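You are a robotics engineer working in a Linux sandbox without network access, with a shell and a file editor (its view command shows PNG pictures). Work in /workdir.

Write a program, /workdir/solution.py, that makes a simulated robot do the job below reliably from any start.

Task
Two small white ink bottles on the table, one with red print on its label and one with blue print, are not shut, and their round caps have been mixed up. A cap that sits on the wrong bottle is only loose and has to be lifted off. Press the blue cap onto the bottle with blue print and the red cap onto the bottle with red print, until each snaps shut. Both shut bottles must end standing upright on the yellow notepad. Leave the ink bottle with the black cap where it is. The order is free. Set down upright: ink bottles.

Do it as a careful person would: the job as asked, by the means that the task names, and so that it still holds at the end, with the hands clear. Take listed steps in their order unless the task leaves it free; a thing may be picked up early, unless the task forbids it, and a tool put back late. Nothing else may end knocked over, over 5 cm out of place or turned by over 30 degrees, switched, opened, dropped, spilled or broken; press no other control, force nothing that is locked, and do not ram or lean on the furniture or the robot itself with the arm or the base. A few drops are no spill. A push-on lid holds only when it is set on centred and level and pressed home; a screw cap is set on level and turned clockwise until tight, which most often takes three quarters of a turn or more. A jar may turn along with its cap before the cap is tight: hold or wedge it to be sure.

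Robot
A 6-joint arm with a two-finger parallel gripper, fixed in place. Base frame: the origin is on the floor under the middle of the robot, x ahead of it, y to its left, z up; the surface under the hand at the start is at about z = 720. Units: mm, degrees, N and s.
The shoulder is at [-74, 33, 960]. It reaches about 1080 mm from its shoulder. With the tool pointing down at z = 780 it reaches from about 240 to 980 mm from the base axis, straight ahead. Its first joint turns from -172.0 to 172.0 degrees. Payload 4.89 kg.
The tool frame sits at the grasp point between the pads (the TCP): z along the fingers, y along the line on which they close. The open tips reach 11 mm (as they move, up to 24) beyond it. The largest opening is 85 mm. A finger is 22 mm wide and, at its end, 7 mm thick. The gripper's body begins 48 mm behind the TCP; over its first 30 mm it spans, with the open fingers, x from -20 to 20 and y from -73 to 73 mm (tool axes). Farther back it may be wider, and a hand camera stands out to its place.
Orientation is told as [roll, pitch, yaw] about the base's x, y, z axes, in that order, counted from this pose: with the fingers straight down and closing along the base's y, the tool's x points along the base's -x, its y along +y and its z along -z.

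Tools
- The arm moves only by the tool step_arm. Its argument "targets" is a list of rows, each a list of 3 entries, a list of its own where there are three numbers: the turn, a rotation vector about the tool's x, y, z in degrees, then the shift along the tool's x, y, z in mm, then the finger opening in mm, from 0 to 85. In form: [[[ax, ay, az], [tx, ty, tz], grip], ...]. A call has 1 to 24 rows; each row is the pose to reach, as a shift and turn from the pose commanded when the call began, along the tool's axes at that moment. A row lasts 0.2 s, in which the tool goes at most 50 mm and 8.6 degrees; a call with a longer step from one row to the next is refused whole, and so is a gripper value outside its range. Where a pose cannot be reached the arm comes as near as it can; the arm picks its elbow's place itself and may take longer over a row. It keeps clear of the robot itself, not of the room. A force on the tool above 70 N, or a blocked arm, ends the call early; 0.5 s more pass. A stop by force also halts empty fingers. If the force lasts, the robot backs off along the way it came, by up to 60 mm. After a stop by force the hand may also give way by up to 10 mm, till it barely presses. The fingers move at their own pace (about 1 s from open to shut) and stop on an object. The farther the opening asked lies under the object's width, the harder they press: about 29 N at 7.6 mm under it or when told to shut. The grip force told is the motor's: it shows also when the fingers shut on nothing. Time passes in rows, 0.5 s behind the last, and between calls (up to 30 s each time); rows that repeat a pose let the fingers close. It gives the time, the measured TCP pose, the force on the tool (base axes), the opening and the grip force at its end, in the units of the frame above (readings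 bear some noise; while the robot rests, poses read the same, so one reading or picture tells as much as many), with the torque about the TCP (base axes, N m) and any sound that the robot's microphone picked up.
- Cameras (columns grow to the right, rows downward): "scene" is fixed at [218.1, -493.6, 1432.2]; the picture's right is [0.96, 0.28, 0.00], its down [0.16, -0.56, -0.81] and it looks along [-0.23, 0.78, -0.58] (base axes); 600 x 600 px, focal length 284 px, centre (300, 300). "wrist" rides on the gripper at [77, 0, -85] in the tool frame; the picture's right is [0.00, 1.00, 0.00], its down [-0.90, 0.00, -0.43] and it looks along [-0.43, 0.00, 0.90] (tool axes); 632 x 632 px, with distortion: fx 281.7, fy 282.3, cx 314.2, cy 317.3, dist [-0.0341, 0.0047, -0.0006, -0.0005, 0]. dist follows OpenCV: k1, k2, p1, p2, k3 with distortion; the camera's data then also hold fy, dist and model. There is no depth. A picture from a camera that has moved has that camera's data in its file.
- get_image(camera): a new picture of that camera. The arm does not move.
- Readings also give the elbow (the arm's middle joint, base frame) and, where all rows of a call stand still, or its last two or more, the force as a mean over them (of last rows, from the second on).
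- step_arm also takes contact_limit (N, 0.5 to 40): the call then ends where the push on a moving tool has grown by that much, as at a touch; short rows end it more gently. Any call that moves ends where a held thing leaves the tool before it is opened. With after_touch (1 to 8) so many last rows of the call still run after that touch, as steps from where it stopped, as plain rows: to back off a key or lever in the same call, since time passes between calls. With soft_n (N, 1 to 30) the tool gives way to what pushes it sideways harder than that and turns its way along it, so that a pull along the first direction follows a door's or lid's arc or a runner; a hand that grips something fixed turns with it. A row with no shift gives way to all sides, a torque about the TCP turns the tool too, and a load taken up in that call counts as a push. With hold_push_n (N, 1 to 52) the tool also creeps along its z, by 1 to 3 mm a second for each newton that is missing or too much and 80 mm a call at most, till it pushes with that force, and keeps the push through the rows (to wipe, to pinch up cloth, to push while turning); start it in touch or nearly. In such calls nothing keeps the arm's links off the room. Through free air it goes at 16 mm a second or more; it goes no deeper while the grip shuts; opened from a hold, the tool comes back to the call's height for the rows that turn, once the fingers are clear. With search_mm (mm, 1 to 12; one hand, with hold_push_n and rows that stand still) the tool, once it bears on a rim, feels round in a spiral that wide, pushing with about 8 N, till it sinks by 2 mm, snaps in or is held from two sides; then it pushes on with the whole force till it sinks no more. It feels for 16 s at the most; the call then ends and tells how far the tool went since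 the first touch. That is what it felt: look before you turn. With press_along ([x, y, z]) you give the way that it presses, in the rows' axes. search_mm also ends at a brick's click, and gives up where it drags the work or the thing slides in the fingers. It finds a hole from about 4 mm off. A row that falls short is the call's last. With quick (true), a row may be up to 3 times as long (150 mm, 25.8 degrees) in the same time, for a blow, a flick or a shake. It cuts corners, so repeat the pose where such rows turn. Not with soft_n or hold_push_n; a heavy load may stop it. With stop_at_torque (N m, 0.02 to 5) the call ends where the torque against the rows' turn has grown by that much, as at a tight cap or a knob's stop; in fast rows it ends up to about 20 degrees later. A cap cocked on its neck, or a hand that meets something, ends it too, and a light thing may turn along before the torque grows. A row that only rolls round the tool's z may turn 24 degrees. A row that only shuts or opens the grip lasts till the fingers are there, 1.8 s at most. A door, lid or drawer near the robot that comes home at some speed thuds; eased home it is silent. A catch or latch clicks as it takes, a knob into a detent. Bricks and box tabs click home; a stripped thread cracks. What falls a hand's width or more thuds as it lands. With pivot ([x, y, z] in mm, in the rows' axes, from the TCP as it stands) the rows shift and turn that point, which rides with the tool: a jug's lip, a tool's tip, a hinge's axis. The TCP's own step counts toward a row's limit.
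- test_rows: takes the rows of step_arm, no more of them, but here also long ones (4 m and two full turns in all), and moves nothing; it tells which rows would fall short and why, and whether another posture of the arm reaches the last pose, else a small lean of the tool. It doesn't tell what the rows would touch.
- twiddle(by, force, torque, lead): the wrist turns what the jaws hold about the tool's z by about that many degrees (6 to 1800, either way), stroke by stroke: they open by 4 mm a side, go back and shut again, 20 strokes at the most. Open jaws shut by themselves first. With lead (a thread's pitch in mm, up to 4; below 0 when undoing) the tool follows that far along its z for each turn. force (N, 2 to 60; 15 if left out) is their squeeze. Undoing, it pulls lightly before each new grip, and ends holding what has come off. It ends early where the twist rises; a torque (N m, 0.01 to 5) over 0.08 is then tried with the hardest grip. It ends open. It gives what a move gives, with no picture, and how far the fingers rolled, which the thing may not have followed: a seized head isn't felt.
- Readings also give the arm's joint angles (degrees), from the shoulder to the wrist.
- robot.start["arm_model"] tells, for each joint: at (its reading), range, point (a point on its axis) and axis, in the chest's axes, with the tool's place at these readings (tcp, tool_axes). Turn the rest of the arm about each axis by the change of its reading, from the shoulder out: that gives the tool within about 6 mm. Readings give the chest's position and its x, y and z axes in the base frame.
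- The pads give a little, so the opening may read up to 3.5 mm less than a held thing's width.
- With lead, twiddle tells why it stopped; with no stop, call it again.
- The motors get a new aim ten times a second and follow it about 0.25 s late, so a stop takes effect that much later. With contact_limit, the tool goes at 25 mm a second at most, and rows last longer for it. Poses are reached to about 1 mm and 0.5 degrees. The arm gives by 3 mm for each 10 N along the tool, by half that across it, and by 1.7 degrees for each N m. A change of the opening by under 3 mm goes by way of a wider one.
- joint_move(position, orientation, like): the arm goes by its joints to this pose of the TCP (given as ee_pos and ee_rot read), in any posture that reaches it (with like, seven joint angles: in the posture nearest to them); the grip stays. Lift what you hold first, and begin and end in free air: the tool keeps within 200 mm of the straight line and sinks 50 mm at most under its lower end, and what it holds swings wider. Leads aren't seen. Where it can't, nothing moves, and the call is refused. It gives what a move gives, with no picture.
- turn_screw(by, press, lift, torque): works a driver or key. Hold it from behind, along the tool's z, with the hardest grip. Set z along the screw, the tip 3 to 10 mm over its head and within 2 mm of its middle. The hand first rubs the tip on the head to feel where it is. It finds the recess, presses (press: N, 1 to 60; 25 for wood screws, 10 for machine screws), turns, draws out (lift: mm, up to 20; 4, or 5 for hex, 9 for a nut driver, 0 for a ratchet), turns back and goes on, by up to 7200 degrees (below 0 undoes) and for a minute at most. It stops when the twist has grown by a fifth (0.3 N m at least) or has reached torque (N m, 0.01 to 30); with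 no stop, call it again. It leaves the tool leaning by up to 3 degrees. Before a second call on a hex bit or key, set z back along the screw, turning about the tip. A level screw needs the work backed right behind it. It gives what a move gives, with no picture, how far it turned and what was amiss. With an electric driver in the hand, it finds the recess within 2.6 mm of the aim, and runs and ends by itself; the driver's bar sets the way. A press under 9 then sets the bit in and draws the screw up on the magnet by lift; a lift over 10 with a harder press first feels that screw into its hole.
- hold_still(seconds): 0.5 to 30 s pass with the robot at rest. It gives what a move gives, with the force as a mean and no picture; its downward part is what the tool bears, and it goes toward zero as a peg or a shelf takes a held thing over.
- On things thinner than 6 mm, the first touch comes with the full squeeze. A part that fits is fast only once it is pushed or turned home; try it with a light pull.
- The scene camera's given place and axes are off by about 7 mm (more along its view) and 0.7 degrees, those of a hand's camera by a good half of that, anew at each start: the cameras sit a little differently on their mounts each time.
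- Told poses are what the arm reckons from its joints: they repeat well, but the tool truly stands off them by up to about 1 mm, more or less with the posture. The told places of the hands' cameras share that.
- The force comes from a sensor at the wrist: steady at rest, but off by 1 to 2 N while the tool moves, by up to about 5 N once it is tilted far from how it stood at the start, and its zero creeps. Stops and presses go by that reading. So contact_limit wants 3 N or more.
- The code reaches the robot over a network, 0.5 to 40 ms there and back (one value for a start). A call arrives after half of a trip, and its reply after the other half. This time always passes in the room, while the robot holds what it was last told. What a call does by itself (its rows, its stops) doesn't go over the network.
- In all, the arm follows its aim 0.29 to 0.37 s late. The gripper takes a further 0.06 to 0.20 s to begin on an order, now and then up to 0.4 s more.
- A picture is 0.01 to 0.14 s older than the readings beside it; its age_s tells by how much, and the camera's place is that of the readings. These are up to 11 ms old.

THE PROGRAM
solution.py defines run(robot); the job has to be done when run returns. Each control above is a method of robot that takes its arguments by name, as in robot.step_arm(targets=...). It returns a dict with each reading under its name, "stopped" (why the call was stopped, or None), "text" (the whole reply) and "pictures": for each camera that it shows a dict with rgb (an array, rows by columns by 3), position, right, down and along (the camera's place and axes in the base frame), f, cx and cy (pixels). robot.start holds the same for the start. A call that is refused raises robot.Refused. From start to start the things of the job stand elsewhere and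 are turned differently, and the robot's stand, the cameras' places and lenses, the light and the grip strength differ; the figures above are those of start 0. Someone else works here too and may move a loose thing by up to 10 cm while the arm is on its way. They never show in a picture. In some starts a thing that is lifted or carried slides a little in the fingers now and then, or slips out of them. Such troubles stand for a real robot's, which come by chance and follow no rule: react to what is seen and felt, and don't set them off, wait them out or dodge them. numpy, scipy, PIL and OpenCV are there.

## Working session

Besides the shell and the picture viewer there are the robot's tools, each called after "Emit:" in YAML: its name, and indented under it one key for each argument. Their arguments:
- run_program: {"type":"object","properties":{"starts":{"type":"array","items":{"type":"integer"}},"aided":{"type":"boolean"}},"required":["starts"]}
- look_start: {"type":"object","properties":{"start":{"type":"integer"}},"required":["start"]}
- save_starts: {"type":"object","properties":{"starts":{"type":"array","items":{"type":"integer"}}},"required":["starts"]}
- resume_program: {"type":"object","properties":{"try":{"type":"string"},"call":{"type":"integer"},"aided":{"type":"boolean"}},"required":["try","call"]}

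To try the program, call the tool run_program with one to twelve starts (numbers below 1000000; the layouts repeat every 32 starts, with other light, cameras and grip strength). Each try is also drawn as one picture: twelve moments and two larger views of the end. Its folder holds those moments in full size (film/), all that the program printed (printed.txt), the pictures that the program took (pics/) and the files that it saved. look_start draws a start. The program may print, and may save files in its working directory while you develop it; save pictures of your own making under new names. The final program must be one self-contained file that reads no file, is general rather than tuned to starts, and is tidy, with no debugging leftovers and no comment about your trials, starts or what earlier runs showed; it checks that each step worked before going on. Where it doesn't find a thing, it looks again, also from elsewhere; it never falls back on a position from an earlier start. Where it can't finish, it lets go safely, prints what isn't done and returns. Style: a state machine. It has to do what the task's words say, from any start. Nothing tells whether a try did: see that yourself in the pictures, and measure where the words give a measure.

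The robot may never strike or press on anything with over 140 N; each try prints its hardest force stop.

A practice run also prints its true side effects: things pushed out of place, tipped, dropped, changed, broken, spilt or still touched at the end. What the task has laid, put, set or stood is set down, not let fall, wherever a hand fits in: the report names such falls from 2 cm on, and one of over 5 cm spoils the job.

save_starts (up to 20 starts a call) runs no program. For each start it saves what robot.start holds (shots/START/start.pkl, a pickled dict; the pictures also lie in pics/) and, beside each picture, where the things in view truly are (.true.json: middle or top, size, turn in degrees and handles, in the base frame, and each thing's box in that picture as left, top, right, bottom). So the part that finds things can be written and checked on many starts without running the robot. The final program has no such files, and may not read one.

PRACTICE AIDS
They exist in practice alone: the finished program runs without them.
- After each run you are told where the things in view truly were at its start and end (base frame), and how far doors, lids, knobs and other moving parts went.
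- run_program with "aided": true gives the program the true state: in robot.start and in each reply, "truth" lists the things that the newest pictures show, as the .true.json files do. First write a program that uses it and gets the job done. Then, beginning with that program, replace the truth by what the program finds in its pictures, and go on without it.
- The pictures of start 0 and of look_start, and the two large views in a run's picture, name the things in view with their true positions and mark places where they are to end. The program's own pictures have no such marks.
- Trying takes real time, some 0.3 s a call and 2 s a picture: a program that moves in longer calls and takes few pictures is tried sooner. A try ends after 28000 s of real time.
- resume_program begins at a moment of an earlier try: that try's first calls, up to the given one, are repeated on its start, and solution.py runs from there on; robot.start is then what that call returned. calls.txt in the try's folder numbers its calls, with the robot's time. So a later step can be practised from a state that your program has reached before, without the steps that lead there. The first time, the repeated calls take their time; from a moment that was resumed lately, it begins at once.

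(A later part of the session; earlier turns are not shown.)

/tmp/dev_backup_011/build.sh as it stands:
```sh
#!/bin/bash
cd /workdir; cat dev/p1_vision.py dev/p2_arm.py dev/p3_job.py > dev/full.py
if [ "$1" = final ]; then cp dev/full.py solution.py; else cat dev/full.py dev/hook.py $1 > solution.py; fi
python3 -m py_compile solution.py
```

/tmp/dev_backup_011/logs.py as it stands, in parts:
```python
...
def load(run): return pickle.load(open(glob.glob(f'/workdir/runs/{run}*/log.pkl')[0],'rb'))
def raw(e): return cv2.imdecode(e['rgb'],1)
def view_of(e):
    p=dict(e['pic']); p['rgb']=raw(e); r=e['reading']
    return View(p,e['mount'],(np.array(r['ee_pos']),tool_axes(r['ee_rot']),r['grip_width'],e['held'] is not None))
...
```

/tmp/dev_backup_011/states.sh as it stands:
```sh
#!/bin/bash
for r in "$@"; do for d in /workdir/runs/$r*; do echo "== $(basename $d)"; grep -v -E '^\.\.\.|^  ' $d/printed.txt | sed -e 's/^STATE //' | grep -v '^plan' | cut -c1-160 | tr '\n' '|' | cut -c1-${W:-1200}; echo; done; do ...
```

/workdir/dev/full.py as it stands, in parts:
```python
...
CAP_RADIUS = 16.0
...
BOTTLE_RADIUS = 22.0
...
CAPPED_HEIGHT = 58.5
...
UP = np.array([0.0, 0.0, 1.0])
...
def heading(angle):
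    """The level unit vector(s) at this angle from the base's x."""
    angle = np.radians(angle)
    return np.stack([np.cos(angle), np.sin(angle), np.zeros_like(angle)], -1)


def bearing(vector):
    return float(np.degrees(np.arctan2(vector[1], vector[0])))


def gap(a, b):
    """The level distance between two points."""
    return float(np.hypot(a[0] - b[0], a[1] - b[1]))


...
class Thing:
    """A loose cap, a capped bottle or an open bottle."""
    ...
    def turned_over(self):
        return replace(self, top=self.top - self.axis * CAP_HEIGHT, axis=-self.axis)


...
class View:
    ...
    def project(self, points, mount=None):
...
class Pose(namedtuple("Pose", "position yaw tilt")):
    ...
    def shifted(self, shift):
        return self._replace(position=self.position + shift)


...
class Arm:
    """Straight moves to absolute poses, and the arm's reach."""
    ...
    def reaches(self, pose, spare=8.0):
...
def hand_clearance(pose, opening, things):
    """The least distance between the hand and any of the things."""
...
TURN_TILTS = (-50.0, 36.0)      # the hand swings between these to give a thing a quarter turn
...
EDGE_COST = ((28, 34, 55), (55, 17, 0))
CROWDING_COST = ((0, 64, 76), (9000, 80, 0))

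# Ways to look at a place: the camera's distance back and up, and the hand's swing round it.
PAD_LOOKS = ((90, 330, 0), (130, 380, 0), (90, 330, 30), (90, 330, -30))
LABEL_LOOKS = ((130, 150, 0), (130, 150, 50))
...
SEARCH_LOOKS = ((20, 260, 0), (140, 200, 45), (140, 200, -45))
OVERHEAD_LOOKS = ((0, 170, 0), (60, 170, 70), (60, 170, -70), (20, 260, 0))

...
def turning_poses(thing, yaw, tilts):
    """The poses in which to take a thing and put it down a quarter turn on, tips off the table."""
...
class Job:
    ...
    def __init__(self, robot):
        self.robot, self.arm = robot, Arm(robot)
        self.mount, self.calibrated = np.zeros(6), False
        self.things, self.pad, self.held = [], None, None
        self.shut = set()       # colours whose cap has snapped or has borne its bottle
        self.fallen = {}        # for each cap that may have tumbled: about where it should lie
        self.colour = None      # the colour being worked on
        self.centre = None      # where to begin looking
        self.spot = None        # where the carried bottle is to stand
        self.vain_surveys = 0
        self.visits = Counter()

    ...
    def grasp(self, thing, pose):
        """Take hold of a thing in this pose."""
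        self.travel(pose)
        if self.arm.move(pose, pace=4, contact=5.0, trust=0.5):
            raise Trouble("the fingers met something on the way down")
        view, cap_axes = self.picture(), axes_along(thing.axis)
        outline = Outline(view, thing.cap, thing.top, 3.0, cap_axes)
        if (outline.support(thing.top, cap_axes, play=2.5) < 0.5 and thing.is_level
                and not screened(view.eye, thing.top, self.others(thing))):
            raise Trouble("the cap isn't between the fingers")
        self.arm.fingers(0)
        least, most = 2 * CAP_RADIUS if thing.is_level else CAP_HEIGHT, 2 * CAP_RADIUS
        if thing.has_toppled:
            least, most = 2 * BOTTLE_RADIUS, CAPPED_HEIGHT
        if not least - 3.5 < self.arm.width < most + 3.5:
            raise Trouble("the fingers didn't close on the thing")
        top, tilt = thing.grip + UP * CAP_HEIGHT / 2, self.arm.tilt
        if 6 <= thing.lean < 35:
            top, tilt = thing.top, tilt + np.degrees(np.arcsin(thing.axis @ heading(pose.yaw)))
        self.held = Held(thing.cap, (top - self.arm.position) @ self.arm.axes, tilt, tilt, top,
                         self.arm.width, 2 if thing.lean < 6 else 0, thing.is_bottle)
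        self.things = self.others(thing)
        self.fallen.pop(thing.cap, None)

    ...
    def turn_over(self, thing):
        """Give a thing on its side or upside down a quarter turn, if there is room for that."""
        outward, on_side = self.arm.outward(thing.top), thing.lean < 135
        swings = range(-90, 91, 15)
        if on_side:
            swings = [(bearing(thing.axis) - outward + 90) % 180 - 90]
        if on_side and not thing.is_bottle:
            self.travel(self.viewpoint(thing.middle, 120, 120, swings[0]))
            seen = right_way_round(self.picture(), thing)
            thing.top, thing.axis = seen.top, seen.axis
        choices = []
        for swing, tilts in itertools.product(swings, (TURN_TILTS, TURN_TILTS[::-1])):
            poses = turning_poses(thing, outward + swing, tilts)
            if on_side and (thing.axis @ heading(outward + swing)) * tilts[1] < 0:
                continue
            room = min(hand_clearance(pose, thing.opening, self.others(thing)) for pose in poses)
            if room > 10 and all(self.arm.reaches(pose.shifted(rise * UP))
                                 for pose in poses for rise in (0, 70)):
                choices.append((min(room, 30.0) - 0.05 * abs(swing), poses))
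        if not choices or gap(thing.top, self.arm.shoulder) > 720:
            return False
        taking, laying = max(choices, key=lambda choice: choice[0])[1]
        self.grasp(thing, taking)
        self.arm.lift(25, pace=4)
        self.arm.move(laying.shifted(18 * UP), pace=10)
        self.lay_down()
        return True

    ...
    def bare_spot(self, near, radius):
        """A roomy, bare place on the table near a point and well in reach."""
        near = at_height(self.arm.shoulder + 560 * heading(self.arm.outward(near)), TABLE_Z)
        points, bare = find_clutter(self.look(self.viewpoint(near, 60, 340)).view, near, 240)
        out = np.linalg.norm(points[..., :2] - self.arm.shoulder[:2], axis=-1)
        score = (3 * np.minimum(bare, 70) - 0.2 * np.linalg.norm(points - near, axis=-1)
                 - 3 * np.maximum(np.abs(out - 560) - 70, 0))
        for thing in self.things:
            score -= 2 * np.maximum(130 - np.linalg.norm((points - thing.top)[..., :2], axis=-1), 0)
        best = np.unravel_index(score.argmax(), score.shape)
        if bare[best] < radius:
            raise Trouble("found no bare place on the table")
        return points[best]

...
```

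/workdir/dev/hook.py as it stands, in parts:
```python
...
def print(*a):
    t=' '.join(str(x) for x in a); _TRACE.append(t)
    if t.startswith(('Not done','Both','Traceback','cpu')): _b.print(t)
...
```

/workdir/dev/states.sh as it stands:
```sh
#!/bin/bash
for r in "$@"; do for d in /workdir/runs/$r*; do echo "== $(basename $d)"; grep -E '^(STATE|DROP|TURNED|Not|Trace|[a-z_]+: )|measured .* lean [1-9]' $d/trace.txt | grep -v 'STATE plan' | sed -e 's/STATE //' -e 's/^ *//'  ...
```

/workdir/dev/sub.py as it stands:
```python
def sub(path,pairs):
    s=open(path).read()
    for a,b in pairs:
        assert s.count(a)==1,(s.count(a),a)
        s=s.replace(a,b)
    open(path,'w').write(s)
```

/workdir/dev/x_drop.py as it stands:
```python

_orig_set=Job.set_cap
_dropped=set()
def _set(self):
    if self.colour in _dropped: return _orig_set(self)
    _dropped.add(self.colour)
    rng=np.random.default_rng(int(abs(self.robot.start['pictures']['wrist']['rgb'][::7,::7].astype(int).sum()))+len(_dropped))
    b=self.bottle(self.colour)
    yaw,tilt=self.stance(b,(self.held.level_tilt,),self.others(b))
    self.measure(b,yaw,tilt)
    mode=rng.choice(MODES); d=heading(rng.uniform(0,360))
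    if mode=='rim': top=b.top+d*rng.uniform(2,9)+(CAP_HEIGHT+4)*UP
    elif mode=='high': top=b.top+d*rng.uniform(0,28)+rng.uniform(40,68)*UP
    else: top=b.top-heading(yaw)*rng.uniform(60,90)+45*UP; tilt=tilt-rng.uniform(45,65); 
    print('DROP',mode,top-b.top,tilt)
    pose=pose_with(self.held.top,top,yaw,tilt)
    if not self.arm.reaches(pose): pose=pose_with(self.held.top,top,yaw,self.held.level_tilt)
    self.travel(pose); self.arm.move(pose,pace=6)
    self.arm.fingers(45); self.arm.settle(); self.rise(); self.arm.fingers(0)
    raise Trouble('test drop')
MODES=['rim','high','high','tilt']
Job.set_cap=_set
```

```bash
cd /workdir/dev && cat > /tmp/t2.py <<'E'
import sys,pickle,glob; sys.path.insert(0,'/workdir/dev')
from full import *
class R: pass
r=R(); r.start=pickle.load(open('/workdir/shots/0/start.pkl','rb'))
arm=Arm(r)
t=Thing(np.array([415.1,427.3,735.2]),'red',False,None,heading(50.))
others=[Thing(np.array([301,495.,776]),None,True,'red')]
outward=arm.outward(t.top); swing=(bearing(t.axis)-outward+90)%180-90
for tt in (t,t.turned_over()):
  for tilts in (TURN_TILTS,TURN_TILTS[::-1]):
    poses=turning_poses(tt,outward+swing,tilts)
    print((tt.axis@heading(outward+swing))*tilts[1],[hand_clearance(p,52,others) for p in poses],[arm.reaches(pose.shifted(rise*UP)) for pose in poses for rise in (0,70)])
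E
python3 /tmp/t2.py; grep -n "saw" ../runs/027_start30/trace.txt | sed -n 1,12p | cut -c1-330;  grep -n "saw" ../runs/027_start30/trace.txt | grep black | tail -3 | cut -c1-300
```

```text
36.0 [np.float64(65.57301834020183), np.float64(44.04971039355513)] [np.True_, np.True_, np.True_, np.True_]
-50.0 [np.float64(47.764320172841536), np.float64(59.83753331898538)] [np.True_, np.True_, np.True_, np.True_]
-36.0 [np.float64(65.57301834020183), np.float64(44.04971039355509)] [np.True_, np.True_, np.True_, np.True_]
50.0 [np.float64(47.764320172841494), np.float64(59.837533318985365)] [np.True_, np.True_, np.True_, np.True_]
4:     saw [('blue', 'B', None, [301.9, 496.6, 778.5]), (None, 'B', None, [255.8, 619.7, 776.0]), ('black', 'B', None, [514.1, 506.8, 778.5])]
7:     saw [('red', '-', None, [402.6, 720.4, 733.4]), (None, 'B', None, [255.3, 619.1, 776.0])]
10:     saw [('blue', 'B', 'red', [301.0, 496.3, 778.5])]
13:     saw [('blue', 'B', 'red', [300.5, 496.0, 778.5]), (None, 'B', 'blue', [254.5, 619.5, 776.0])]
18:     saw [('blue', 'B', 'red', [301.0, 496.3, 778.5]), (None, 'B', 'blue', [255.0, 619.2, 776.0])]
21:     saw [('blue', 'B', 'red', [300.1, 495.9, 778.5]), ('red', '-', None, [401.4, 723.5, 733.4]), (None, 'B', 'blue', [253.3, 620.2, 776.0])]
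24:     saw [('blue', 'B', 'red', [300.6, 496.5, 778.5]), (None, 'B', 'blue', [252.8, 617.3, 776.0])]
27:     saw [('blue', 'B', 'red', [300.5, 496.4, 778.5])]
30:     saw [('blue', 'B', 'red', [300.6, 496.4, 778.5])]
33:     saw [('blue', 'B', 'red', [301.4, 496.0, 778.5]), ('red', '-', None, [400.9, 718.9, 733.4]), (None, 'B', 'blue', [255.3, 619.1, 776.0])]
36:     saw [('blue', 'B', 'red', [301.4, 496.5, 778.5]), ('red', '-', None, [402.1, 721.3, 733.4])]
42:     saw [('blue', 'B', 'red', [300.5, 495.8, 778.5]), ('red', '-', None, [400.6, 719.4, 733.4]), (None, 'B', 'blue', [254.8, 618.6, 776.0])]
811:     saw [('red', 'B', 'red', [266.7, 459.9, 742.0], 90), ('black', 'B', None, [509.7, 505.8, 778.5])]
820:     saw [('red', 'B', 'red', [267.1, 460.6, 742.0], 90), ('black', 'B', None, [509.9, 505.4, 778.5])]
838:     saw [('red', 'B', 'red', [296.6, 448.3, 778.5]), ('black', 'B', None, [510.0, 505.8, 778.5])]
```

```bash
cd /workdir/dev && python3 - <<'E'
from sub import sub
sub('p3_job.py',[
("""CROWDING_COST = ((0, 64, 76), (9000, 80, 0))
""","""CROWDING_COST = ((0, 64, 76), (9000, 80, 0))
# The same for a place on the table: its distance from what would be in the hand's way.
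OBSTACLE_COST = ((0, 130, 200), (300, 40, 0))
"""),
("OVERHEAD_LOOKS = ((0, 170, 0), ","OVERHEAD_LOOKS = ((45, 170, 0), "),
("""        self.colour = None      # the colour""","""        self.cramped = []       # places without room to turn a thing over
        self.colour = None      # the colour"""),
("least, most = 2 * BOTTLE_RADIUS, CAPPED_HEIGHT\n","least, most = 2 * BOTTLE_RADIUS, np.hypot(CAPPED_HEIGHT, 2 * CAP_RADIUS)\n"),
("""        if not choices or gap(thing.top, self.arm.shoulder) > 720:
            return False
""","""        if not choices or gap(thing.top, self.arm.shoulder) > 720:
            self.cramped.append(thing.top)
            return False
"""),
("""        for thing in self.things:
            score -= 2 * np.maximum(130 - np.linalg.norm((points - thing.top)[..., :2], axis=-1), 0)
""","""        for place in [*(thing.top for thing in self.things), *self.cramped]:
            score -= np.interp(np.linalg.norm((points - place)[..., :2], axis=-1), *OBSTACLE_COST)
"""),
])
E
./build.sh dev/x_drop.py; awk 'length>100' full.py | head
```

```text
(no output)
```

Emit:
run_program:
  starts: [17,29,30,11,6,14]
  aided: true

```text
start 17: the program ran to its end; ended at 811 s after 609 calls; force stops 0; side effects: refill red/cap tipped; picture: runs/028_start17/film.png
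truly, at the start (base frame, mm): ink refill pot middle [226.0, 680.0, 748.0], turned 100.0 degrees; ink refill pot middle [250.0, 741.0, 748.0], turned 0.0 degrees; test log pad middle [109.0, 955.0, 724.0], turned -113.0 degrees; ruler middle [-140.0, 688.0, 721.0], turned 2.0 degrees; marker cap middle [-418.0, 678.0, 732.0], turned -92.0 degrees
truly, at the end (base frame, mm): ink refill pot middle [68.0, 933.0, 756.0], turned 114.0 degrees; test log pad middle [109.0, 955.0, 724.0], turned -113.0 degrees; refill pot cap middle [203.0, 938.0, 735.0], turned -31.0 degrees; refill pot cap middle [68.0, 933.0, 780.0], turned 12.0 degrees; marker cap middle [135.0, 1096.0, 846.0], turned 46.0 degrees; marker cap middle [130.0, 1115.0, 848.0], turned 21.0 degrees; pen cup middle [121.0, 1119.0, 773.0], turned 0.0 degrees; refill pot cap middle [460.0, 751.0, 772.0], turned 0.0 degrees; ink refill pot middle [460.0, 751.0, 748.0], turned 0.0 degrees; paper strip middle [-126.0, 931.0, 724.0], its own corners [[-172.0, 782.0, 720.0], [-79.0, 783.0, 738.0], [-82.0, 1080.0, 733.0], [-176.0, 1079.0, 720.0]], 100% lying open; ruler middle [-140.0, 688.0, 721.0], turned 2.0 degrees
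Not done: the red bottle isn't shut; the red bottle isn't seen to stand on the notepad.
cpu 92 visits {'survey': 17, 'calibrate': 1, 'plan': 22, 'take_cap': 18, 'set_cap': 3, 'recover': 17, 'press_cap': 1, 'take_bottle': 1, 'carry_bottle': 1}

start 29: the program ran to its end; ended at 498 s after 364 calls; force stops 0; side effects: none; picture: runs/028_start29/film.png
truly, at the start (base frame, mm): ink refill pot middle [326.0, 705.0, 748.0], turned 63.0 degrees; ink refill pot middle [250.0, 749.0, 748.0], turned 0.0 degrees; test log pad middle [301.0, 886.0, 724.0], turned 86.0 degrees; refill pot cap middle [250.0, 749.0, 772.0], turned 0.0 degrees
truly, at the end (base frame, mm): ink refill pot middle [326.0, 842.0, 756.0], turned 65.0 degrees; ink refill pot middle [251.0, 849.0, 756.0], turned -27.0 degrees; test log pad middle [301.0, 886.0, 724.0], turned 86.0 degrees; refill pot cap middle [326.0, 842.0, 780.0], turned -29.0 degrees; refill pot cap middle [251.0, 849.0, 780.0], turned -90.0 degrees; refill pot cap middle [460.0, 759.0, 772.0], turned 0.0 degrees; marker cap middle [135.0, 1096.0, 846.0], turned 46.0 degrees; marker cap middle [147.0, 1110.0, 848.0], turned 41.0 degrees; marker cap middle [145.0, 1126.0, 848.0], turned -71.0 degrees; marker cap middle [130.0, 1115.0, 848.0], turned 21.0 degrees; ink refill pot middle [460.0, 759.0, 748.0], turned 0.0 degrees; marker middle [133.0, 1114.0, 794.0], turned 41.0 degrees; marker middle [120.0, 1104.0, 794.0], turned 46.0 degrees; pen cup middle [121.0, 1119.0, 773.0], turned 0.0 degrees
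Both bottles are shut and stand on the notepad.
cpu 26 visits {'survey': 3, 'calibrate': 1, 'plan': 17, 'take_cap': 8, 'set_cap': 4, 'recover': 2, 'push_cap': 1, 'park_cap': 2, 'press_cap': 2, 'take_bottle': 2, 'carry_bottle': 2, 'verify': 1}

start 30: the program ran to its end; ended at 1119 s after 739 calls; force stops 0; side effects: none; picture: runs/028_start30/film.png
truly, at the start (base frame, mm): ink refill pot middle [254.0, 619.0, 748.0], turned 116.0 degrees; ink refill pot middle [300.0, 496.0, 748.0], turned 0.0 degrees; test log pad middle [207.0, 864.0, 724.0], turned -170.0 degrees; ruler middle [-90.0, 638.0, 721.0], turned 2.0 degrees; marker cap middle [-368.0, 628.0, 732.0], turned -92.0 degrees; marker cap middle [-368.0, 691.0, 732.0], turned 92.0 degrees; marker middle [-417.0, 658.0, 731.0], turned 88.0 degrees; marker middle [-423.0, 628.0, 731.0], turned -92.0 degrees; tray of untested markers middle [-420.0, 675.0, 727.0], turned 0.0 degrees
truly, at the end (base frame, mm): ink refill pot middle [180.0, 854.0, 756.0], turned 126.0 degrees; ink refill pot middle [251.0, 824.0, 756.0], turned 28.0 degrees; test log pad middle [207.0, 864.0, 724.0], turned -170.0 degrees; refill pot cap middle [180.0, 854.0, 780.0], turned 127.0 degrees; refill pot cap middle [251.0, 824.0, 780.0], turned -131.0 degrees; marker cap middle [185.0, 1046.0, 846.0], turned 46.0 degrees; marker cap middle [197.0, 1060.0, 848.0], turned 41.0 degrees; marker cap middle [180.0, 1065.0, 848.0], turned 21.0 degrees; marker cap middle [195.0, 1076.0, 848.0], turned -71.0 degrees; marker middle [170.0, 1054.0, 794.0], turned 46.0 degrees; marker middle [183.0, 1064.0, 794.0], turned 41.0 degrees; marker middle [168.0, 1071.0, 795.0], turned 21.0 degrees; pen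 cup middle [171.0, 1069.0, 773.0], turned 0.0 degrees; paper strip middle [-76.0, 881.0, 724.0], its own corners [[-122.0, 732.0, 720.0], [-29.0, 733.0, 738.0], [-32.0, 1030.0, 733.0], [-126.0, 1029.0, 720.0]], 100% lying open
Both bottles are shut and stand on the notepad.
cpu 63 visits {'survey': 5, 'calibrate': 1, 'plan': 42, 'take_cap': 21, 'set_cap': 4, 'recover': 4, 'park_cap': 13, 'press_cap': 2, 'push_cap': 1, 'take_bottle': 2, 'carry_bottle': 2, 'verify': 1}

start 11: the program ran to its end; ended at 891 s after 594 calls; force stops 0; side effects: none; picture: runs/028_start11/film.png
truly, at the start (base frame, mm): ink refill pot middle [453.0, 495.0, 748.0], turned 42.0 degrees; ink refill pot middle [548.0, 194.0, 748.0], turned -45.0 degrees; test log pad middle [774.0, 397.0, 724.0], turned -154.0 degrees; refill pot cap middle [548.0, 194.0, 772.0], turned -45.0 degrees; refill pot cap middle [721.0, 226.0, 727.0], turned -45.0 degrees; refill pot cap middle [704.0, 53.0, 772.0], turned -45.0 degrees; ink refill pot middle [704.0, 53.0, 748.0], turned -45.0 degrees; ruler middle [317.0, 515.0, 721.0], turned -43.0 degrees
truly, at the end (base frame, mm): ink refill pot middle [765.0, 443.0, 756.0], turned 23.0 degrees; ink refill pot middle [772.0, 365.0, 756.0], turned -40.0 degrees; test log pad middle [774.0, 397.0, 724.0], turned -154.0 degrees; refill pot cap middle [772.0, 365.0, 780.0], turned 30.0 degrees; refill pot cap middle [765.0, 443.0, 780.0], turned 164.0 degrees; marker cap middle [800.0, 609.0, 846.0], turned 1.0 degrees; marker cap middle [810.0, 626.0, 848.0], turned -24.0 degrees; marker middle [794.0, 625.0, 794.0], turned 1.0 degrees; marker middle [805.0, 639.0, 795.0], turned -24.0 degrees; pen cup middle [805.0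, 635.0, 773.0], turned -45.0 degrees; refill pot cap middle [704.0, 53.0, 772.0], turned -45.0 degrees; ink refill pot middle [704.0, 53.0, 748.0], turned -45.0 degrees
Both bottles are shut and stand on the notepad.
cpu 44 visits {'survey': 7, 'calibrate': 1, 'plan': 29, 'take_cap': 17, 'set_cap': 5, 'recover': 6, 'park_cap': 4, 'press_cap': 2, 'take_bottle': 2, 'carry_bottle': 2, 'verify': 1}

start 6: the program ran to its end; ended at 466 s after 328 calls; force stops 0; side effects: none; picture: runs/028_start6/film.png
truly, at the start (base frame, mm): ink refill pot middle [198.0, 834.0, 748.0], turned -90.0 degrees; ink refill pot middle [371.0, 650.0, 748.0], turned 0.0 degrees; test log pad middle [384.0, 903.0, 724.0], turned 58.0 degrees; ruler middle [-90.0, 638.0, 721.0], turned 2.0 degrees
truly, at the end (base frame, mm): ink refill pot middle [418.0, 830.0, 756.0], turned -89.0 degrees; ink refill pot middle [359.0, 875.0, 756.0], turned 6.0 degrees; test log pad middle [384.0, 903.0, 724.0], turned 58.0 degrees; refill pot cap middle [359.0, 875.0, 780.0], turned 5.0 degrees; refill pot cap middle [418.0, 830.0, 780.0], turned -96.0 degrees; marker cap middle [197.0, 1060.0, 848.0], turned 41.0 degrees; marker cap middle [185.0, 1046.0, 846.0], turned 46.0 degrees; marker cap middle [195.0, 1076.0, 848.0], turned -71.0 degrees; marker cap middle [180.0, 1065.0, 848.0], turned 21.0 degrees; marker middle [183.0, 1064.0, 794.0], turned 41.0 degrees; marker middle [170.0, 1054.0, 794.0], turned 46.0 degrees; marker middle [182.0, 1082.0, 795.0], turned -71.0 degrees; pen cup middle [171.0, 1069.0, 773.0], turned 0.0 degrees; refill pot cap middle [581.0, 660.0, 772.0], turned 0.0 degrees; ink refill pot middle [581.0, 660.0, 748.0], turned 0.0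 degrees
Both bottles are shut and stand on the notepad.
cpu 22 visits {'survey': 3, 'calibrate': 1, 'plan': 15, 'take_cap': 7, 'set_cap': 4, 'recover': 2, 'press_cap': 2, 'take_bottle': 2, 'carry_bottle': 2, 'park_cap': 1, 'verify': 1}

start 14: the program ran to its end; ended at 721 s after 490 calls; force stops 0; side effects: none; picture: runs/028_start14/film.png
truly, at the start (base frame, mm): ink refill pot middle [171.0, 552.0, 748.0], turned 43.0 degrees; ink refill pot middle [300.0, 505.0, 748.0], turned 0.0 degrees; test log pad middle [378.0, 853.0, 724.0], turned 31.0 degrees; refill pot cap middle [300.0, 505.0, 772.0], turned 0.0 degrees; ruler middle [-90.0, 588.0, 721.0], turned 2.0 degrees; refill pot cap middle [510.0, 515.0, 772.0], turned 0.0 degrees; refill pot cap middle [400.0, 670.0, 727.0], turned 0.0 degrees
truly, at the end (base frame, mm): ink refill pot middle [416.0, 796.0, 756.0], turned 16.0 degrees; ink refill pot middle [344.0, 824.0, 756.0], turned 7.0 degrees; test log pad middle [378.0, 853.0, 724.0], turned 31.0 degrees; refill pot cap middle [344.0, 824.0, 780.0], turned -72.0 degrees; refill pot cap middle [416.0, 796.0, 780.0], turned -84.0 degrees; marker cap middle [197.0, 1010.0, 848.0], turned 41.0 degrees; marker cap middle [185.0, 996.0, 846.0], turned 46.0 degrees; marker cap middle [195.0, 1026.0, 848.0], turned -71.0 degrees; marker cap middle [180.0, 1015.0, 848.0], turned 21.0 degrees; marker middle [183.0, 1014.0, 794.0], turned 41.0 degrees; marker middle [170.0, 1004.0, 794.0], turned 46.0 degrees; marker middle [182.0, 1032.0, 795.0], turned -71.0 degrees; pen cup middle [171.0, 1019.0, 773.0], turned 0.0 degrees; refill pot cap middle [510.0, 515.0, 772.0], turned 0.0 degrees; ink refill pot middle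 [510.0, 515.0, 748.0], turned 0.0 degrees
Both bottles are shut and stand on the notepad.
cpu 35 visits {'survey': 6, 'calibrate': 1, 'plan': 24, 'take_cap': 13, 'set_cap': 5, 'recover': 5, 'press_cap': 2, 'take_bottle': 2, 'carry_bottle': 2, 'park_cap': 3, 'verify': 1}
```

```bash
cd /workdir && W=4500 dev/states.sh 028_start17 028_start30 028_start11 028_start14
```

```text
== 028_start17
survey|calibrate|take_cap blue|DROP tilt [-14.63 -59.84  45.  ] -48.93837892442619|set_cap: test drop|recover blue|survey blue|take_cap blue|set_cap blue|press_cap blue|take_cap red|DROP high [-9.7  16.41 56.08] 0.2|set_cap: test drop|recover red|survey red|take_bottle blue|carry_bottle blue|take_cap red|measured red [203.57 937.97 729.28] lean 180 to -180|TURNED False|take_cap: the cap isn't between the fingers|recover red|survey red|take_cap red|measured red [203.69 938.19 729.35] lean 180 to -180|TURNED False|take_cap: the cap isn't between the fingers|recover red|survey red|take_cap red|measured red [203.46 938.05 729.34] lean 180 to -180|TURNED False|take_cap: the cap isn't between the fingers|recover red|survey red|take_cap red|measured red [203.56 938.39 729.27] lean 180 to -180|TURNED False|take_cap: the cap isn't between the fingers|recover red|survey red|take_cap red|measured red [203.59 938.08 729.17] lean 180 to -180|TURNED False|take_cap: the cap isn't between the fingers|recover red|survey red|take_cap red|measured red [203.56 938.03 729.45] lean 180 to -180|TURNED False|take_cap: the cap isn't between the fingers|recover red|survey red|take_cap red|measured red [203.26 938.06 729.44] lean 180 to -180|TURNED False|take_cap: the cap isn't between the fingers|recover red|survey red|take_cap red|measured red [203.64 938.25 729.04] lean 180 to -180|TURNED False|take_cap: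 the cap isn't between the fingers|recover red|survey red|take_cap red|measured red [203.64 937.86 729.51] lean 180 to -180|TURNED False|take_cap: the cap isn't between the fingers|recover red|survey red|take_cap red|measured red [203.62 937.85 729.64] lean 180 to -180|TURNED False|take_cap: the cap isn't between the fingers|recover red|survey red|take_cap red|measured red [203.69 938.17 729.37] lean 180 to -180|TURNED False|take_cap: the cap isn't between the fingers|recover red|survey red|take_cap red|measured red [203.54 937.94 729.43] lean 180 to -180|TURNED False|take_cap: the cap isn't between the fingers|recover red|survey red|take_cap red|measured red [203.62 938.56 728.7 ] lean 180 to -180|TURNED False|take_cap: the cap isn't between the fingers|recover red|survey red|take_cap red|measured red [203.65 938.24 729.1 ] lean 180 to -180|TURNED False|take_cap: the cap isn't between the fingers|recover red|survey red|take_cap red|measured red [203.54 938.12 729.31] lean 180 to -180|TURNED False|take_cap: the cap isn't between the fingers|give_up red|Not done: the red bottle isn't shut; the red bottle isn't seen to stand on the notepad.|

== 028_start30
survey|calibrate|take_cap blue|DROP tilt [-20.47 -65.15  45.  ] -58.87883538088353|set_cap: test drop|recover blue|survey blue|take_cap red|DROP high [  9.52 -13.26  56.24] 0.1|set_cap: test drop|recover red|survey red|take_cap blue|measured blue [240.78 578.43 720.25] lean 180 to -180|TURNED False|park_cap blue|take_cap blue|measured blue [ 59.25 498.54 735.19] lean 19 to 102|park_cap blue|take_cap blue|measured blue [ 41.01 558.06 722.87] lean 136 to 99|park_cap blue|take_cap blue|measured blue [ 42.21 555.61 722.81] lean 137 to 102|park_cap blue|take_cap blue|measured blue [ 46.01 553.92 722.13] lean 148 to 63|park_cap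 blue|park_cap: a move was stopped (stopped in row 9: the held thing left the tool; the commanded pose is |recover blue|survey blue|take_cap blue|measured blue [ 43.51 555.14 723.57] lean 135 to 100|park_cap blue|park_cap: a move was stopped (stopped in row 9: the held thing left the tool; the commanded pose is |recover blue|survey blue|take_cap blue|measured blue [ 41.97 555.   734.91] lean 16 to 103|park_cap blue|take_cap blue|measured blue [ 41.24 557.42 722.83] lean 137 to 101|park_cap blue|take_cap blue|measured blue [ 41.44 555.4  723.06] lean 136 to 99|park_cap blue|take_cap blue|measured blue [ 41.31 555.67 722.55] lean 136 to 99|park_cap blue|take_cap blue|measured blue [ 41.87 553.24 735.05] lean 18 to 105|park_cap blue|take_cap blue|measured blue [ 41.95 555.45 722.27] lean 138 to 101|park_cap blue|take_cap blue|measured blue [ 43.17 550.87 720.13] lean 180 to -180|TURNED True|take_cap blue|measured blue [ 45.69 543.43 734.59] lean 90 to -88|TURNED True|take_cap blue|measured blue [ 46.01 547.12 732.84] lean 3 to -92|set_cap blue|press_cap blue|push_cap blue|take_bottle blue|carry_bottle blue|take_cap red|measured red [339.93 439.09 720.46] lean 180 to -180|TURNED False|park_cap red|take_cap red|measured red [530.04 421.92 720.23] lean 180 to -180|TURNED True|take_cap red|measured red [524.15 414.5  735.86] lean 89 to -168|TURNED True|take_cap red|set_cap red|press_cap red|take_bottle red|carry_bottle red|verify red|

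== 028_start11
survey|calibrate|take_cap blue|DROP high [ 9.94 10.37 40.62] 0.39996567769619423|set_cap: test drop|recover blue|survey blue|take_cap red|DROP tilt [-77.15 -30.93  45.  ] -52.67120431422737|set_cap: test drop|recover red|survey red|take_cap blue|measured blue [576.86 546.76 721.08] lean 180 to -180|TURNED False|park_cap blue|take_cap blue|measured blue [267.96 446.16 720.73] lean 180 to -180|TURNED True|take_cap blue|measured blue [272.19 455.46 735.7 ] lean 88 to 65|TURNED False|park_cap blue|park_cap: a move was stopped (stopped in row 9: the held thing left the tool; the commanded pose is |recover blue|survey blue|take_cap blue|measured blue [244.54 457.8  720.9 ] lean 180 to -180|take_cap: the cap isn't between the fingers|recover blue|survey blue|take_cap blue|measured blue [244.35 457.65 720.38] lean 180 to -180|TURNED True|take_cap blue|measured blue [249.89 466.07 735.38] lean 88 to 68|TURNED False|park_cap blue|take_cap blue|measured blue [ 96.55 604.74 735.46] lean 87 to 85|TURNED True|take_cap blue|set_cap blue|press_cap blue|take_bottle blue|carry_bottle blue|take_cap red|measured red [509.64 183.88 720.58] lean 180 to -180|TURNED False|park_cap red|park_cap: a move was stopped (stopped in row 9: the held thing left the tool; the commanded pose is |recover red|survey red|take_cap red|measured red [506.32 390.05 720.78] lean 180 to -180|TURNED True|take_cap red|measured red [499.08 388.11 734.6 ] lean 90 to -138|TURNED True|take_cap red|set_cap red|set_cap: a move was stopped (stopped in row 11: the held thing left the tool; the commanded pose is |recover red|survey red|take_cap red|measured red [462.73 213.86 720.88] lean 180 to -180|TURNED True|take_cap red|measured red [456.49 209.86 735.7 ] lean 90 to -108|TURNED True|take_cap red|set_cap red|press_cap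 red|take_bottle red|carry_bottle red|verify red|

== 028_start14
survey|calibrate|take_cap blue|DROP tilt [-12.29 -61.13  45.  ] -55.283158448916716|set_cap: test drop|recover blue|survey blue|take_cap red|DROP high [-15.56  -0.27  44.56] 0.1|set_cap: test drop|recover red|survey red|take_cap red|set_cap red|press_cap red|take_bottle red|carry_bottle red|take_cap blue|measured blue [150.09 511.1  720.63] lean 180 to -180|TURNED False|park_cap blue|take_cap blue|measured blue [327.99 420.37 721.16] lean 180 to -180|take_cap: the cap isn't between the fingers|recover blue|survey blue|take_cap blue|measured blue [328.09 420.37 720.72] lean 180 to -180|TURNED True|take_cap blue|measured blue [339.   423.8  735.52] lean 87 to 58|TURNED False|park_cap blue|take_cap blue|measured blue [534.98 384.74 735.17] lean 89 to 41|TURNED True|take_cap blue|measured blue [529.39 382.09 733.68] lean 7 to 175|park_cap blue|park_cap: a move was stopped (stopped in row 1: the held thing left the tool; the commanded pose is |recover blue|survey blue|take_cap blue|set_cap blue|set_cap: a move was stopped (stopped in row 16: the held thing left the tool; the commanded pose is |recover blue|survey blue|take_cap blue|measured blue [316.   556.57 720.94] lean 180 to -180|TURNED True|take_cap blue|measured blue [319.76 563.17 735.54] lean 89 to 65|TURNED True|take_cap blue|set_cap blue|press_cap blue|take_bottle blue|carry_bottle blue|verify blue|
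```

View /workdir/runs/028_start17/film.png

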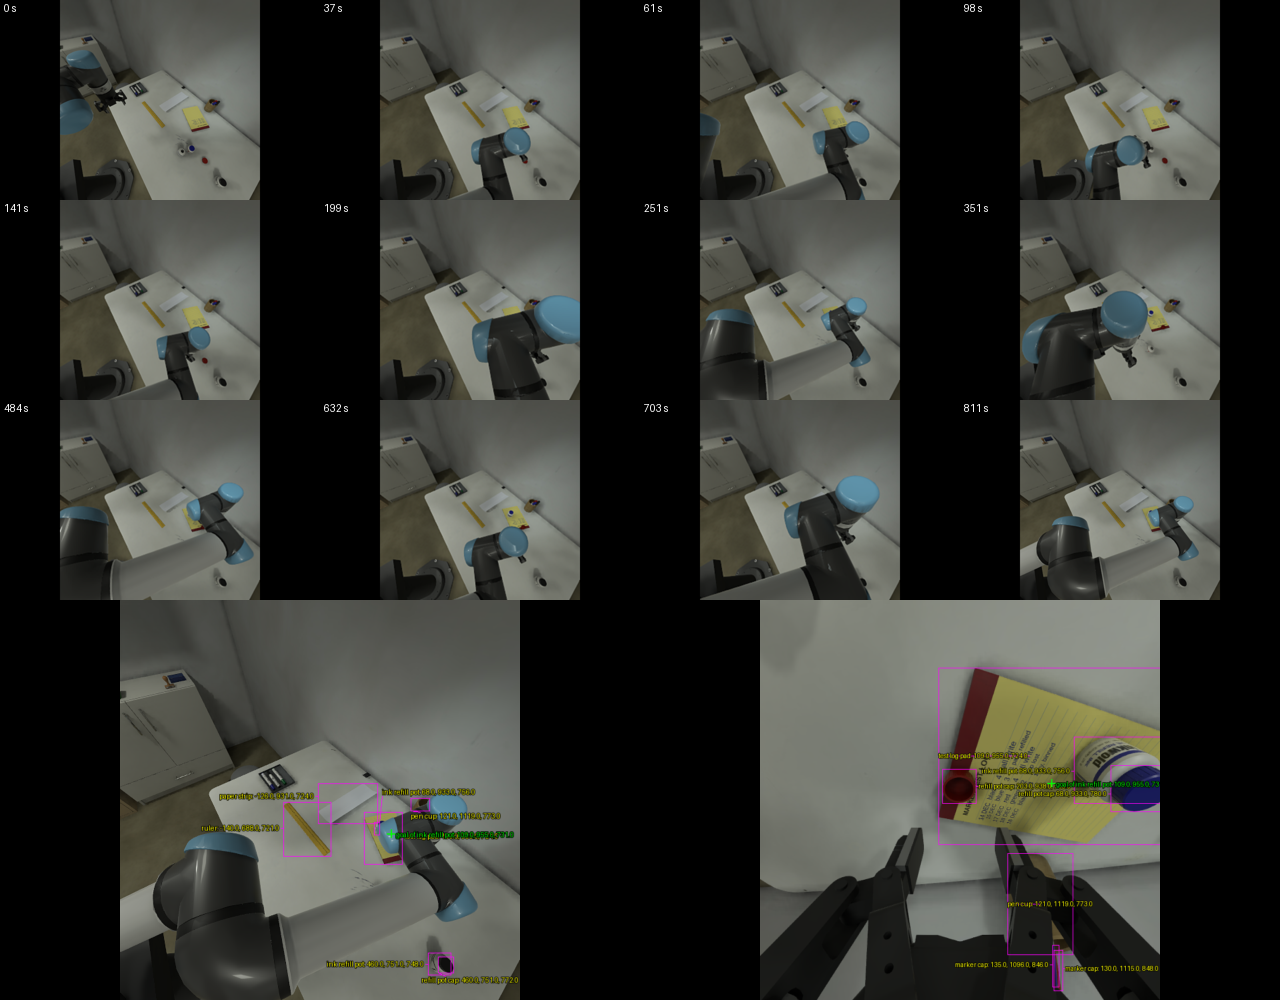

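```bash
cd /workdir && grep -n -E "measured blue|STATE (park|take_cap)|grasped|TRUE cap in hand" runs/028_start30/trace.txt | sed -n 18,75p | cut -c1-230; cat dev/logs.py
```

```text
111:  #100 129.4 p[363.9, 511.0, 822.8] r[0.1, 0.1, 64.4] f[1.4, -0.2, 0.0] g32.0/28 ['mean force: [0.77, -0.48, 0.11]'] TRUE cap in hand [-0.07 -0.12 17.8 ] tilt 0
113:  #103 132.6 p[273.9, 555.5, 821.7] r[0.1, 0.1, 64.4] f[0.8, -0.3, 0.4] g32.0/27 ['mean force: [0.64, -0.17, 0.21]'] TRUE cap in hand [-0.53  0.09 17.7 ] tilt 0
117:  #106 135.6 p[309.0, 482.5, 844.3] r[0.1, 0.1, 64.4] f[0.1, 0.1, -0.2] g32.0/27 ['mean force: [0.39, -0.22, 0.11]'] TRUE cap in hand [ 0.42 -0.25 17.3 ] tilt 0
118:  #107 136.9 p[309.8, 481.9, 843.4] r[0.1, 0.1, 64.4] f[0.1, 0.0, 0.4] g32.0/28 ['mean force: [0.37, 0.01, 0.21]'] TRUE cap in hand [-0.21 -0.17 17.4 ] tilt 0
119:  #108 138.4 p[309.8, 481.9, 843.4] r[0.1, 0.1, 63.9] f[0.2, 0.3, -0.2] g45.1/0 ['mean force: [0.3, 0.11, -0.06]'] TRUE cap in hand [ 24.58 -44.86 116.36] tilt 180
120:  #110 141.3 p[309.8, 481.9, 843.4] r[0.1, 0.1, 63.9] f[0.1, 0.5, -0.1] g0.0/23 ['mean force: [0.26, 0.07, -0.11]'] TRUE cap in hand [ 24.58 -44.86 116.36] tilt 180
123:  #111 142.4 p[309.8, 481.9, 843.4] r[0.1, 0.1, 63.9] f[0.1, 0.2, 0.4] g0.0/23 ['mean force: [0.21, 0.22, 0.14]'] TRUE cap in hand [ 24.58 -44.86 116.36] tilt 180
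140:STATE take_cap blue
151:     measured blue [240.78 578.43 720.25] lean 180 to -180
157:     grasped [ 0.17  0.56 11.66]
158:  #142 182.5 p[241.2, 578.0, 761.1] r[0.2, -0.1, 72.8] f[0.5, 0.1, 0.2] g32.0/28 ['mean force: [0.72, -0.13, 0.04]'] TRUE cap in hand [ 0.09  0.12 19.1 ] tilt 180
160:STATE park_cap blue
161:  #143 185.0 p[241.1, 578.3, 823.0] r[0.2, -0.1, 72.8] f[1.1, -0.1, -0.7] g32.0/28 ['mean force: [0.85, -0.46, -0.2]'] TRUE cap in hand [ 0.35 -0.06 19.  ] tilt 180
162:  #144 187.4 p[231.9, 551.6, 974.5] r[-0.3, 0.2, 72.3] f[0.8, -0.2, 0.6] g31.7/28 ['mean force: [0.77, -0.29, 0.49]'] TRUE cap in hand [-0.48  0.12 18.5 ] tilt 179
165:  #147 192.2 p[59.5, 495.8, 822.8] r[0.1, 0.0, 90.1] f[1.1, 0.4, 0.3] g31.7/28 ['mean force: [0.64, 0.05, 0.11]'] TRUE cap in hand [-0.2   0.47 18.8 ] tilt 180
166:  #148 194.6 p[59.3, 496.1, 770.3] r[0.1, 0.0, 90.1] f[0.7, -0.3, 0.6] g31.7/28 ['mean force: [0.72, -0.25, 0.35]'] TRUE cap in hand [ 0.1   0.27 18.3 ] tilt 180
167:  #149 199.0 p[59.4, 495.7, 745.4] r[0.1, 0.0, 90.1] f[0.6, -0.3, 0.7] g31.7/28 ['stopped in row 19: the force on the tool changed by as much as was ask'] TRUE cap in hand [-0.3   0.37 18.4 ] tilt 180
171:STATE take_cap blue
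182:     measured blue [ 59.25 498.54 735.19] lean 19 to 102
187:     grasped [-2.25 -0.   12.2 ]
188:  #169 227.8 p[59.5, 496.3, 763.7] r[0.3, 0.3, 100.2] f[0.2, -0.3, 0.7] g32.0/28 ['mean force: [0.34, -0.17, 0.42]'] TRUE cap in hand [ 0.1   0.44 20.7 ] tilt 180
190:STATE park_cap blue
191:  #170 230.1 p[59.4, 495.8, 822.6] r[0.3, 0.3, 100.2] f[1.1, -0.8, -0.2] g32.0/28 ['mean force: [0.78, -0.95, 0.0]'] TRUE cap in hand [ 0.61  0.43 20.61] tilt 180
192:  #171 232.5 p[58.8, 576.6, 974.7] r[-0.1, 0.1, 89.9] f[-0.1, -0.4, -0.6] g32.0/28 ['mean force: [-0.03, -0.5, -0.11]'] TRUE cap in hand [ 0.56 -0.16 20.7 ] tilt 180
195:  #174 236.6 p[41.9, 545.7, 823.2] r[-0.2, -19.4, 91.9] f[0.2, 0.2, 0.0] g32.0/28 ['mean force: [0.26, 0.28, 0.46]'] TRUE cap in hand [-0.5  -0.27 20.53] tilt 160
196:  #175 239.1 p[41.6, 545.0, 769.2] r[-0.2, -19.4, 91.9] f[-0.1, -0.6, 0.4] g32.0/28 ['mean force: [0.07, -0.67, 0.57]'] TRUE cap in hand [-0.24  0.44 20.44] tilt 160
197:  #176 242.4 p[41.3, 544.8, 751.3] r[-0.2, -19.4, 91.9] f[0.4, 0.0, 1.4] g32.0/28 ['stopped in row 14: the force on the tool changed by as much as was ask'] TRUE cap in hand [ 0.56  0.17 20.27] tilt 160
198:  #177 243.9 p[41.3, 544.8, 751.3] r[-0.2, -19.4, 91.9] f[0.4, -0.4, 0.7] g51.8/0 ['mean force: [0.41, -0.14, 0.96]'] TRUE cap in hand [ 0.33  0.12 25.65] tilt 180
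201:STATE take_cap blue
212:     measured blue [ 41.01 558.06 722.87] lean 136 to 99
217:     grasped [ 0.07  0.31 11.8 ]
218:  #196 271.0 p[42.2, 553.5, 762.5] r[-0.2, 0.1, 96.8] f[0.9, -0.8, 0.0] g32.0/28 ['mean force: [0.76, -0.88, 0.18]'] TRUE cap in hand [ 0.44  0.33 19.5 ] tilt 180
220:STATE park_cap blue
221:  #197 273.3 p[42.0, 553.3, 822.1] r[-0.2, 0.1, 96.8] f[0.1, -0.5, 0.6] g32.0/28 ['mean force: [0.06, -0.56, 0.52]'] TRUE cap in hand [ 0.26  0.1  19.1 ] tilt 180
222:  #198 275.7 p[41.3, 576.5, 975.2] r[-0.1, 0.0, 92.2] f[0.5, -0.9, 0.4] g32.0/27 ['mean force: [0.5, -1.17, 0.6]'] TRUE cap in hand [ 0.49  0.35 19.2 ] tilt 180
225:  #201 279.9 p[40.6, 551.0, 822.1] r[0.2, 0.1, 91.8] f[0.1, -0.8, 0.7] g32.0/28 ['mean force: [0.28, -0.17, 0.29]'] TRUE cap in hand [-0.05  0.53 19.1 ] tilt 180
226:  #202 282.3 p[42.6, 550.9, 770.6] r[0.2, 0.1, 91.8] f[0.2, -0.7, 1.2] g32.0/28 ['mean force: [0.35, -0.46, 0.91]'] TRUE cap in hand [-0.15  0.53 19.6 ] tilt 180
227:  #203 286.5 p[42.5, 551.2, 746.3] r[0.2, 0.1, 91.8] f[0.4, 0.7, 1.1] g32.0/28 ['stopped in row 19: the force on the tool changed by as much as was ask'] TRUE cap in hand [ 0.15  0.44 19.3 ] tilt 180
231:STATE take_cap blue
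242:     measured blue [ 42.21 555.61 722.81] lean 137 to 102
247:     grasped [ 0.16  0.41 11.78]
248:  #223 315.4 p[43.5, 551.6, 762.7] r[0.0, 0.1, 101.7] f[0.5, 0.1, 0.0] g32.3/28 ['mean force: [0.31, -0.06, 0.03]'] TRUE cap in hand [ 0.45  0.61 19.7 ] tilt 180
250:STATE park_cap blue
251:  #224 317.6 p[43.4, 551.2, 822.3] r[0.0, 0.1, 101.7] f[0.3, 0.1, -0.1] g32.3/28 ['mean force: [0.43, -0.19, 0.06]'] TRUE cap in hand [ 0.08  0.43 19.3 ] tilt 180
252:  #225 320.1 p[42.5, 576.6, 974.9] r[0.1, 0.2, 91.7] f[0.7, -0.5, 0.3] g32.3/28 ['mean force: [0.87, -0.38, 0.47]'] TRUE cap in hand [ 0.52  0.48 18.9 ] tilt 180
255:  #228 324.1 p[43.4, 551.8, 822.3] r[-0.1, -0.2, 91.7] f[0.8, 0.2, 0.7] g32.3/28 ['mean force: [0.49, 0.22, 0.42]'] TRUE cap in hand [ 0.88 -0.54 19.3 ] tilt 180
256:  #229 326.6 p[44.0, 550.0, 770.3] r[-0.1, -0.2, 91.7] f[0.2, -0.1, 0.4] g32.3/28 ['mean force: [0.25, 0.17, 0.55]'] TRUE cap in hand [ 0.07  0.03 19.3 ] tilt 180
257:  #230 330.8 p[44.1, 550.6, 746.2] r[-0.1, -0.2, 91.7] f[0.2, -0.6, 0.8] g32.3/28 ['stopped in row 19: the force on the tool changed by as much as was ask'] TRUE cap in hand [ 0.66  0.15 19.2 ] tilt 180
258:  #231 332.3 p[44.1, 550.6, 746.2] r[-0.1, -0.2, 91.7] f[0.6, -0.7, 0.7] g52.5/0 ['mean force: [0.5, -0.64, 0.87]'] TRUE cap in hand [ 0.66  0.15 19.2 ] tilt 180
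261:STATE take_cap blue
272:     measured blue [ 46.01 553.92 722.13] lean 148 to 63
277:     grasped [-0.07 -0.16 12.61]
278:  #250 359.9 p[44.2, 550.6, 762.4] r[0.1, -0.2, 61.5] f[0.0, 0.1, 0.4] g32.3/28 ['mean force: [0.37, -0.05, 0.13]'] TRUE cap in hand [ 0.69 -0.15 20.4 ] tilt 180
280:STATE park_cap blue
281:  #251 362.8 p[44.1, 550.5, 822.5] r[0.1, 0.2, 61.5] f[0.5, 0.2, -0.4] g0.0/18 ['mean force: [0.5, 0.09, 0.0]', 'stopped in row 9: the held thing left the tool; the commanded pose is '] TRUE cap in hand [ 0.15 -0.32 95.5 ] til
284:  #252 363.8 p[44.0, 550.5, 822.4] r[0.1, 0.2, 61.5] f[0.5, 0.1, -0.4] g0.0/18 ['mean force: [0.44, 0.12, -0.24]'] TRUE cap in hand [ 0.11 -0.41 95.4 ] tilt 180
301:STATE take_cap blue
312:     measured blue [ 43.51 555.14 723.57] lean 135 to 100
import pickle,sys,glob
sys.path.insert(0,'/workdir/dev')
from full import *
np.set_printoptions(precision=2,suppress=True,linewidth=200)
def load(run): return pickle.load(open(glob.glob(f'/workdir/runs/{run}*/log.pkl')[0],'rb'))
def raw(e): return cv2.imdecode(e['rgb'],1)
def view_of(e):
    p=dict(e['pic']); p['rgb']=raw(e); r=e['reading']
    return View(p,e['mount'],(np.array(r['ee_pos']),tool_axes(r['ee_rot']),r['grip_width'],e['held'] is not None))
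def sheet(run,ns,out='/tmp/a.png',cols=3,crop=None,scale=1):
    ims=[]
    for e in load(run):
        if e['n'] in ns:
            im=raw(e)[...,::-1].copy()
            if crop: im=im[crop[1]:crop[3],crop[0]:crop[2]]
            im=cv2.resize(im,None,fx=scale,fy=scale,interpolation=cv2.INTER_CUBIC)
            cv2.putText(im,str(e['n']),(5,20),0,.7,(0,0,255),2); ims.append(im)
    while len(ims)%cols: ims.append(ims[0]*0)
    cv2.imwrite(out,np.vstack([np.hstack(ims[i:i+cols]) for i in range(0,len(ims),cols)]))
if __name__=='__main__':
    sheet(sys.argv[1],[int(x) for x in sys.argv[2:]])
```

```bash
cd /workdir && sed -n 171,216p runs/028_start30/trace.txt | grep -E "picture|saw|measured" | cut -c1-200; python3 - <<'E'
import sys; sys.path.insert(0,'dev')
from logs import *
ns=[int(l.split()[0][1:]) for l in open('runs/028_start30/trace.txt').read().split('\n')[170:245] if 'picture' in l]
print(ns)
L=[e for e in load('028_start30') if e['n'] in ns]
ims=[]
for e in L:
    v=view_of(e); c=[x for x in e['truth'] if x['name']=='refill pot cap' and x['centre'][0]<100]
    if not c: continue
    p=v.project(np.array(c[0]['centre'],float)).astype(int)
    im=raw(e)[...,::-1]; im=cv2.copyMakeBorder(im,70,70,70,70,0)[p[1]:p[1]+140,p[0]:p[0]+140]
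    im=cv2.resize(im,None,fx=2,fy=2,interpolation=cv2.INTER_CUBIC); cv2.putText(im,str(e['n']),(5,20),0,.7,(0,0,255),2); ims.append(im)
while len(ims)%5: ims.append(ims[0]*0)
cv2.imwrite('/tmp/a.png',np.vstack([np.hstack(ims[i:i+5]) for i in range(0,len(ims),5)]))
E
```

```text
  #154 picture
     saw [(None, 'B', 'red', [300.4, 495.8, 776.0]), (None, 'B', 'blue', [254.6, 618.1, 776.0])]
  #157 picture
     saw [('blue', '-', None, [59.8, 496.0, 720.0], 180)]
  #160 picture
  #163 picture
     measured blue [ 59.25 498.54 735.19] lean 19 to 102
  #167 picture
  #173 picture
     saw [('red', '-', None, [339.1, 440.0, 720.0], 180), (None, 'B', 'red', [298.8, 496.0, 776.0]), (None, 'B', 'blue', [253.3, 618.2, 776.0])]
  #181 picture
     saw [(None, 'B', 'red', [300.3, 495.9, 776.0]), (None, 'B', 'blue', [254.5, 618.4, 776.0])]
  #184 picture
     saw [('blue', '-', None, [41.9, 553.3, 720.0], 180)]
  #187 picture
  #190 picture
     measured blue [ 41.01 558.06 722.87] lean 136 to 99
  #194 picture
[154, 157, 160, 163, 167, 173, 181, 184, 187, 190, 194, 200, 208, 211, 214, 217, 221]
```

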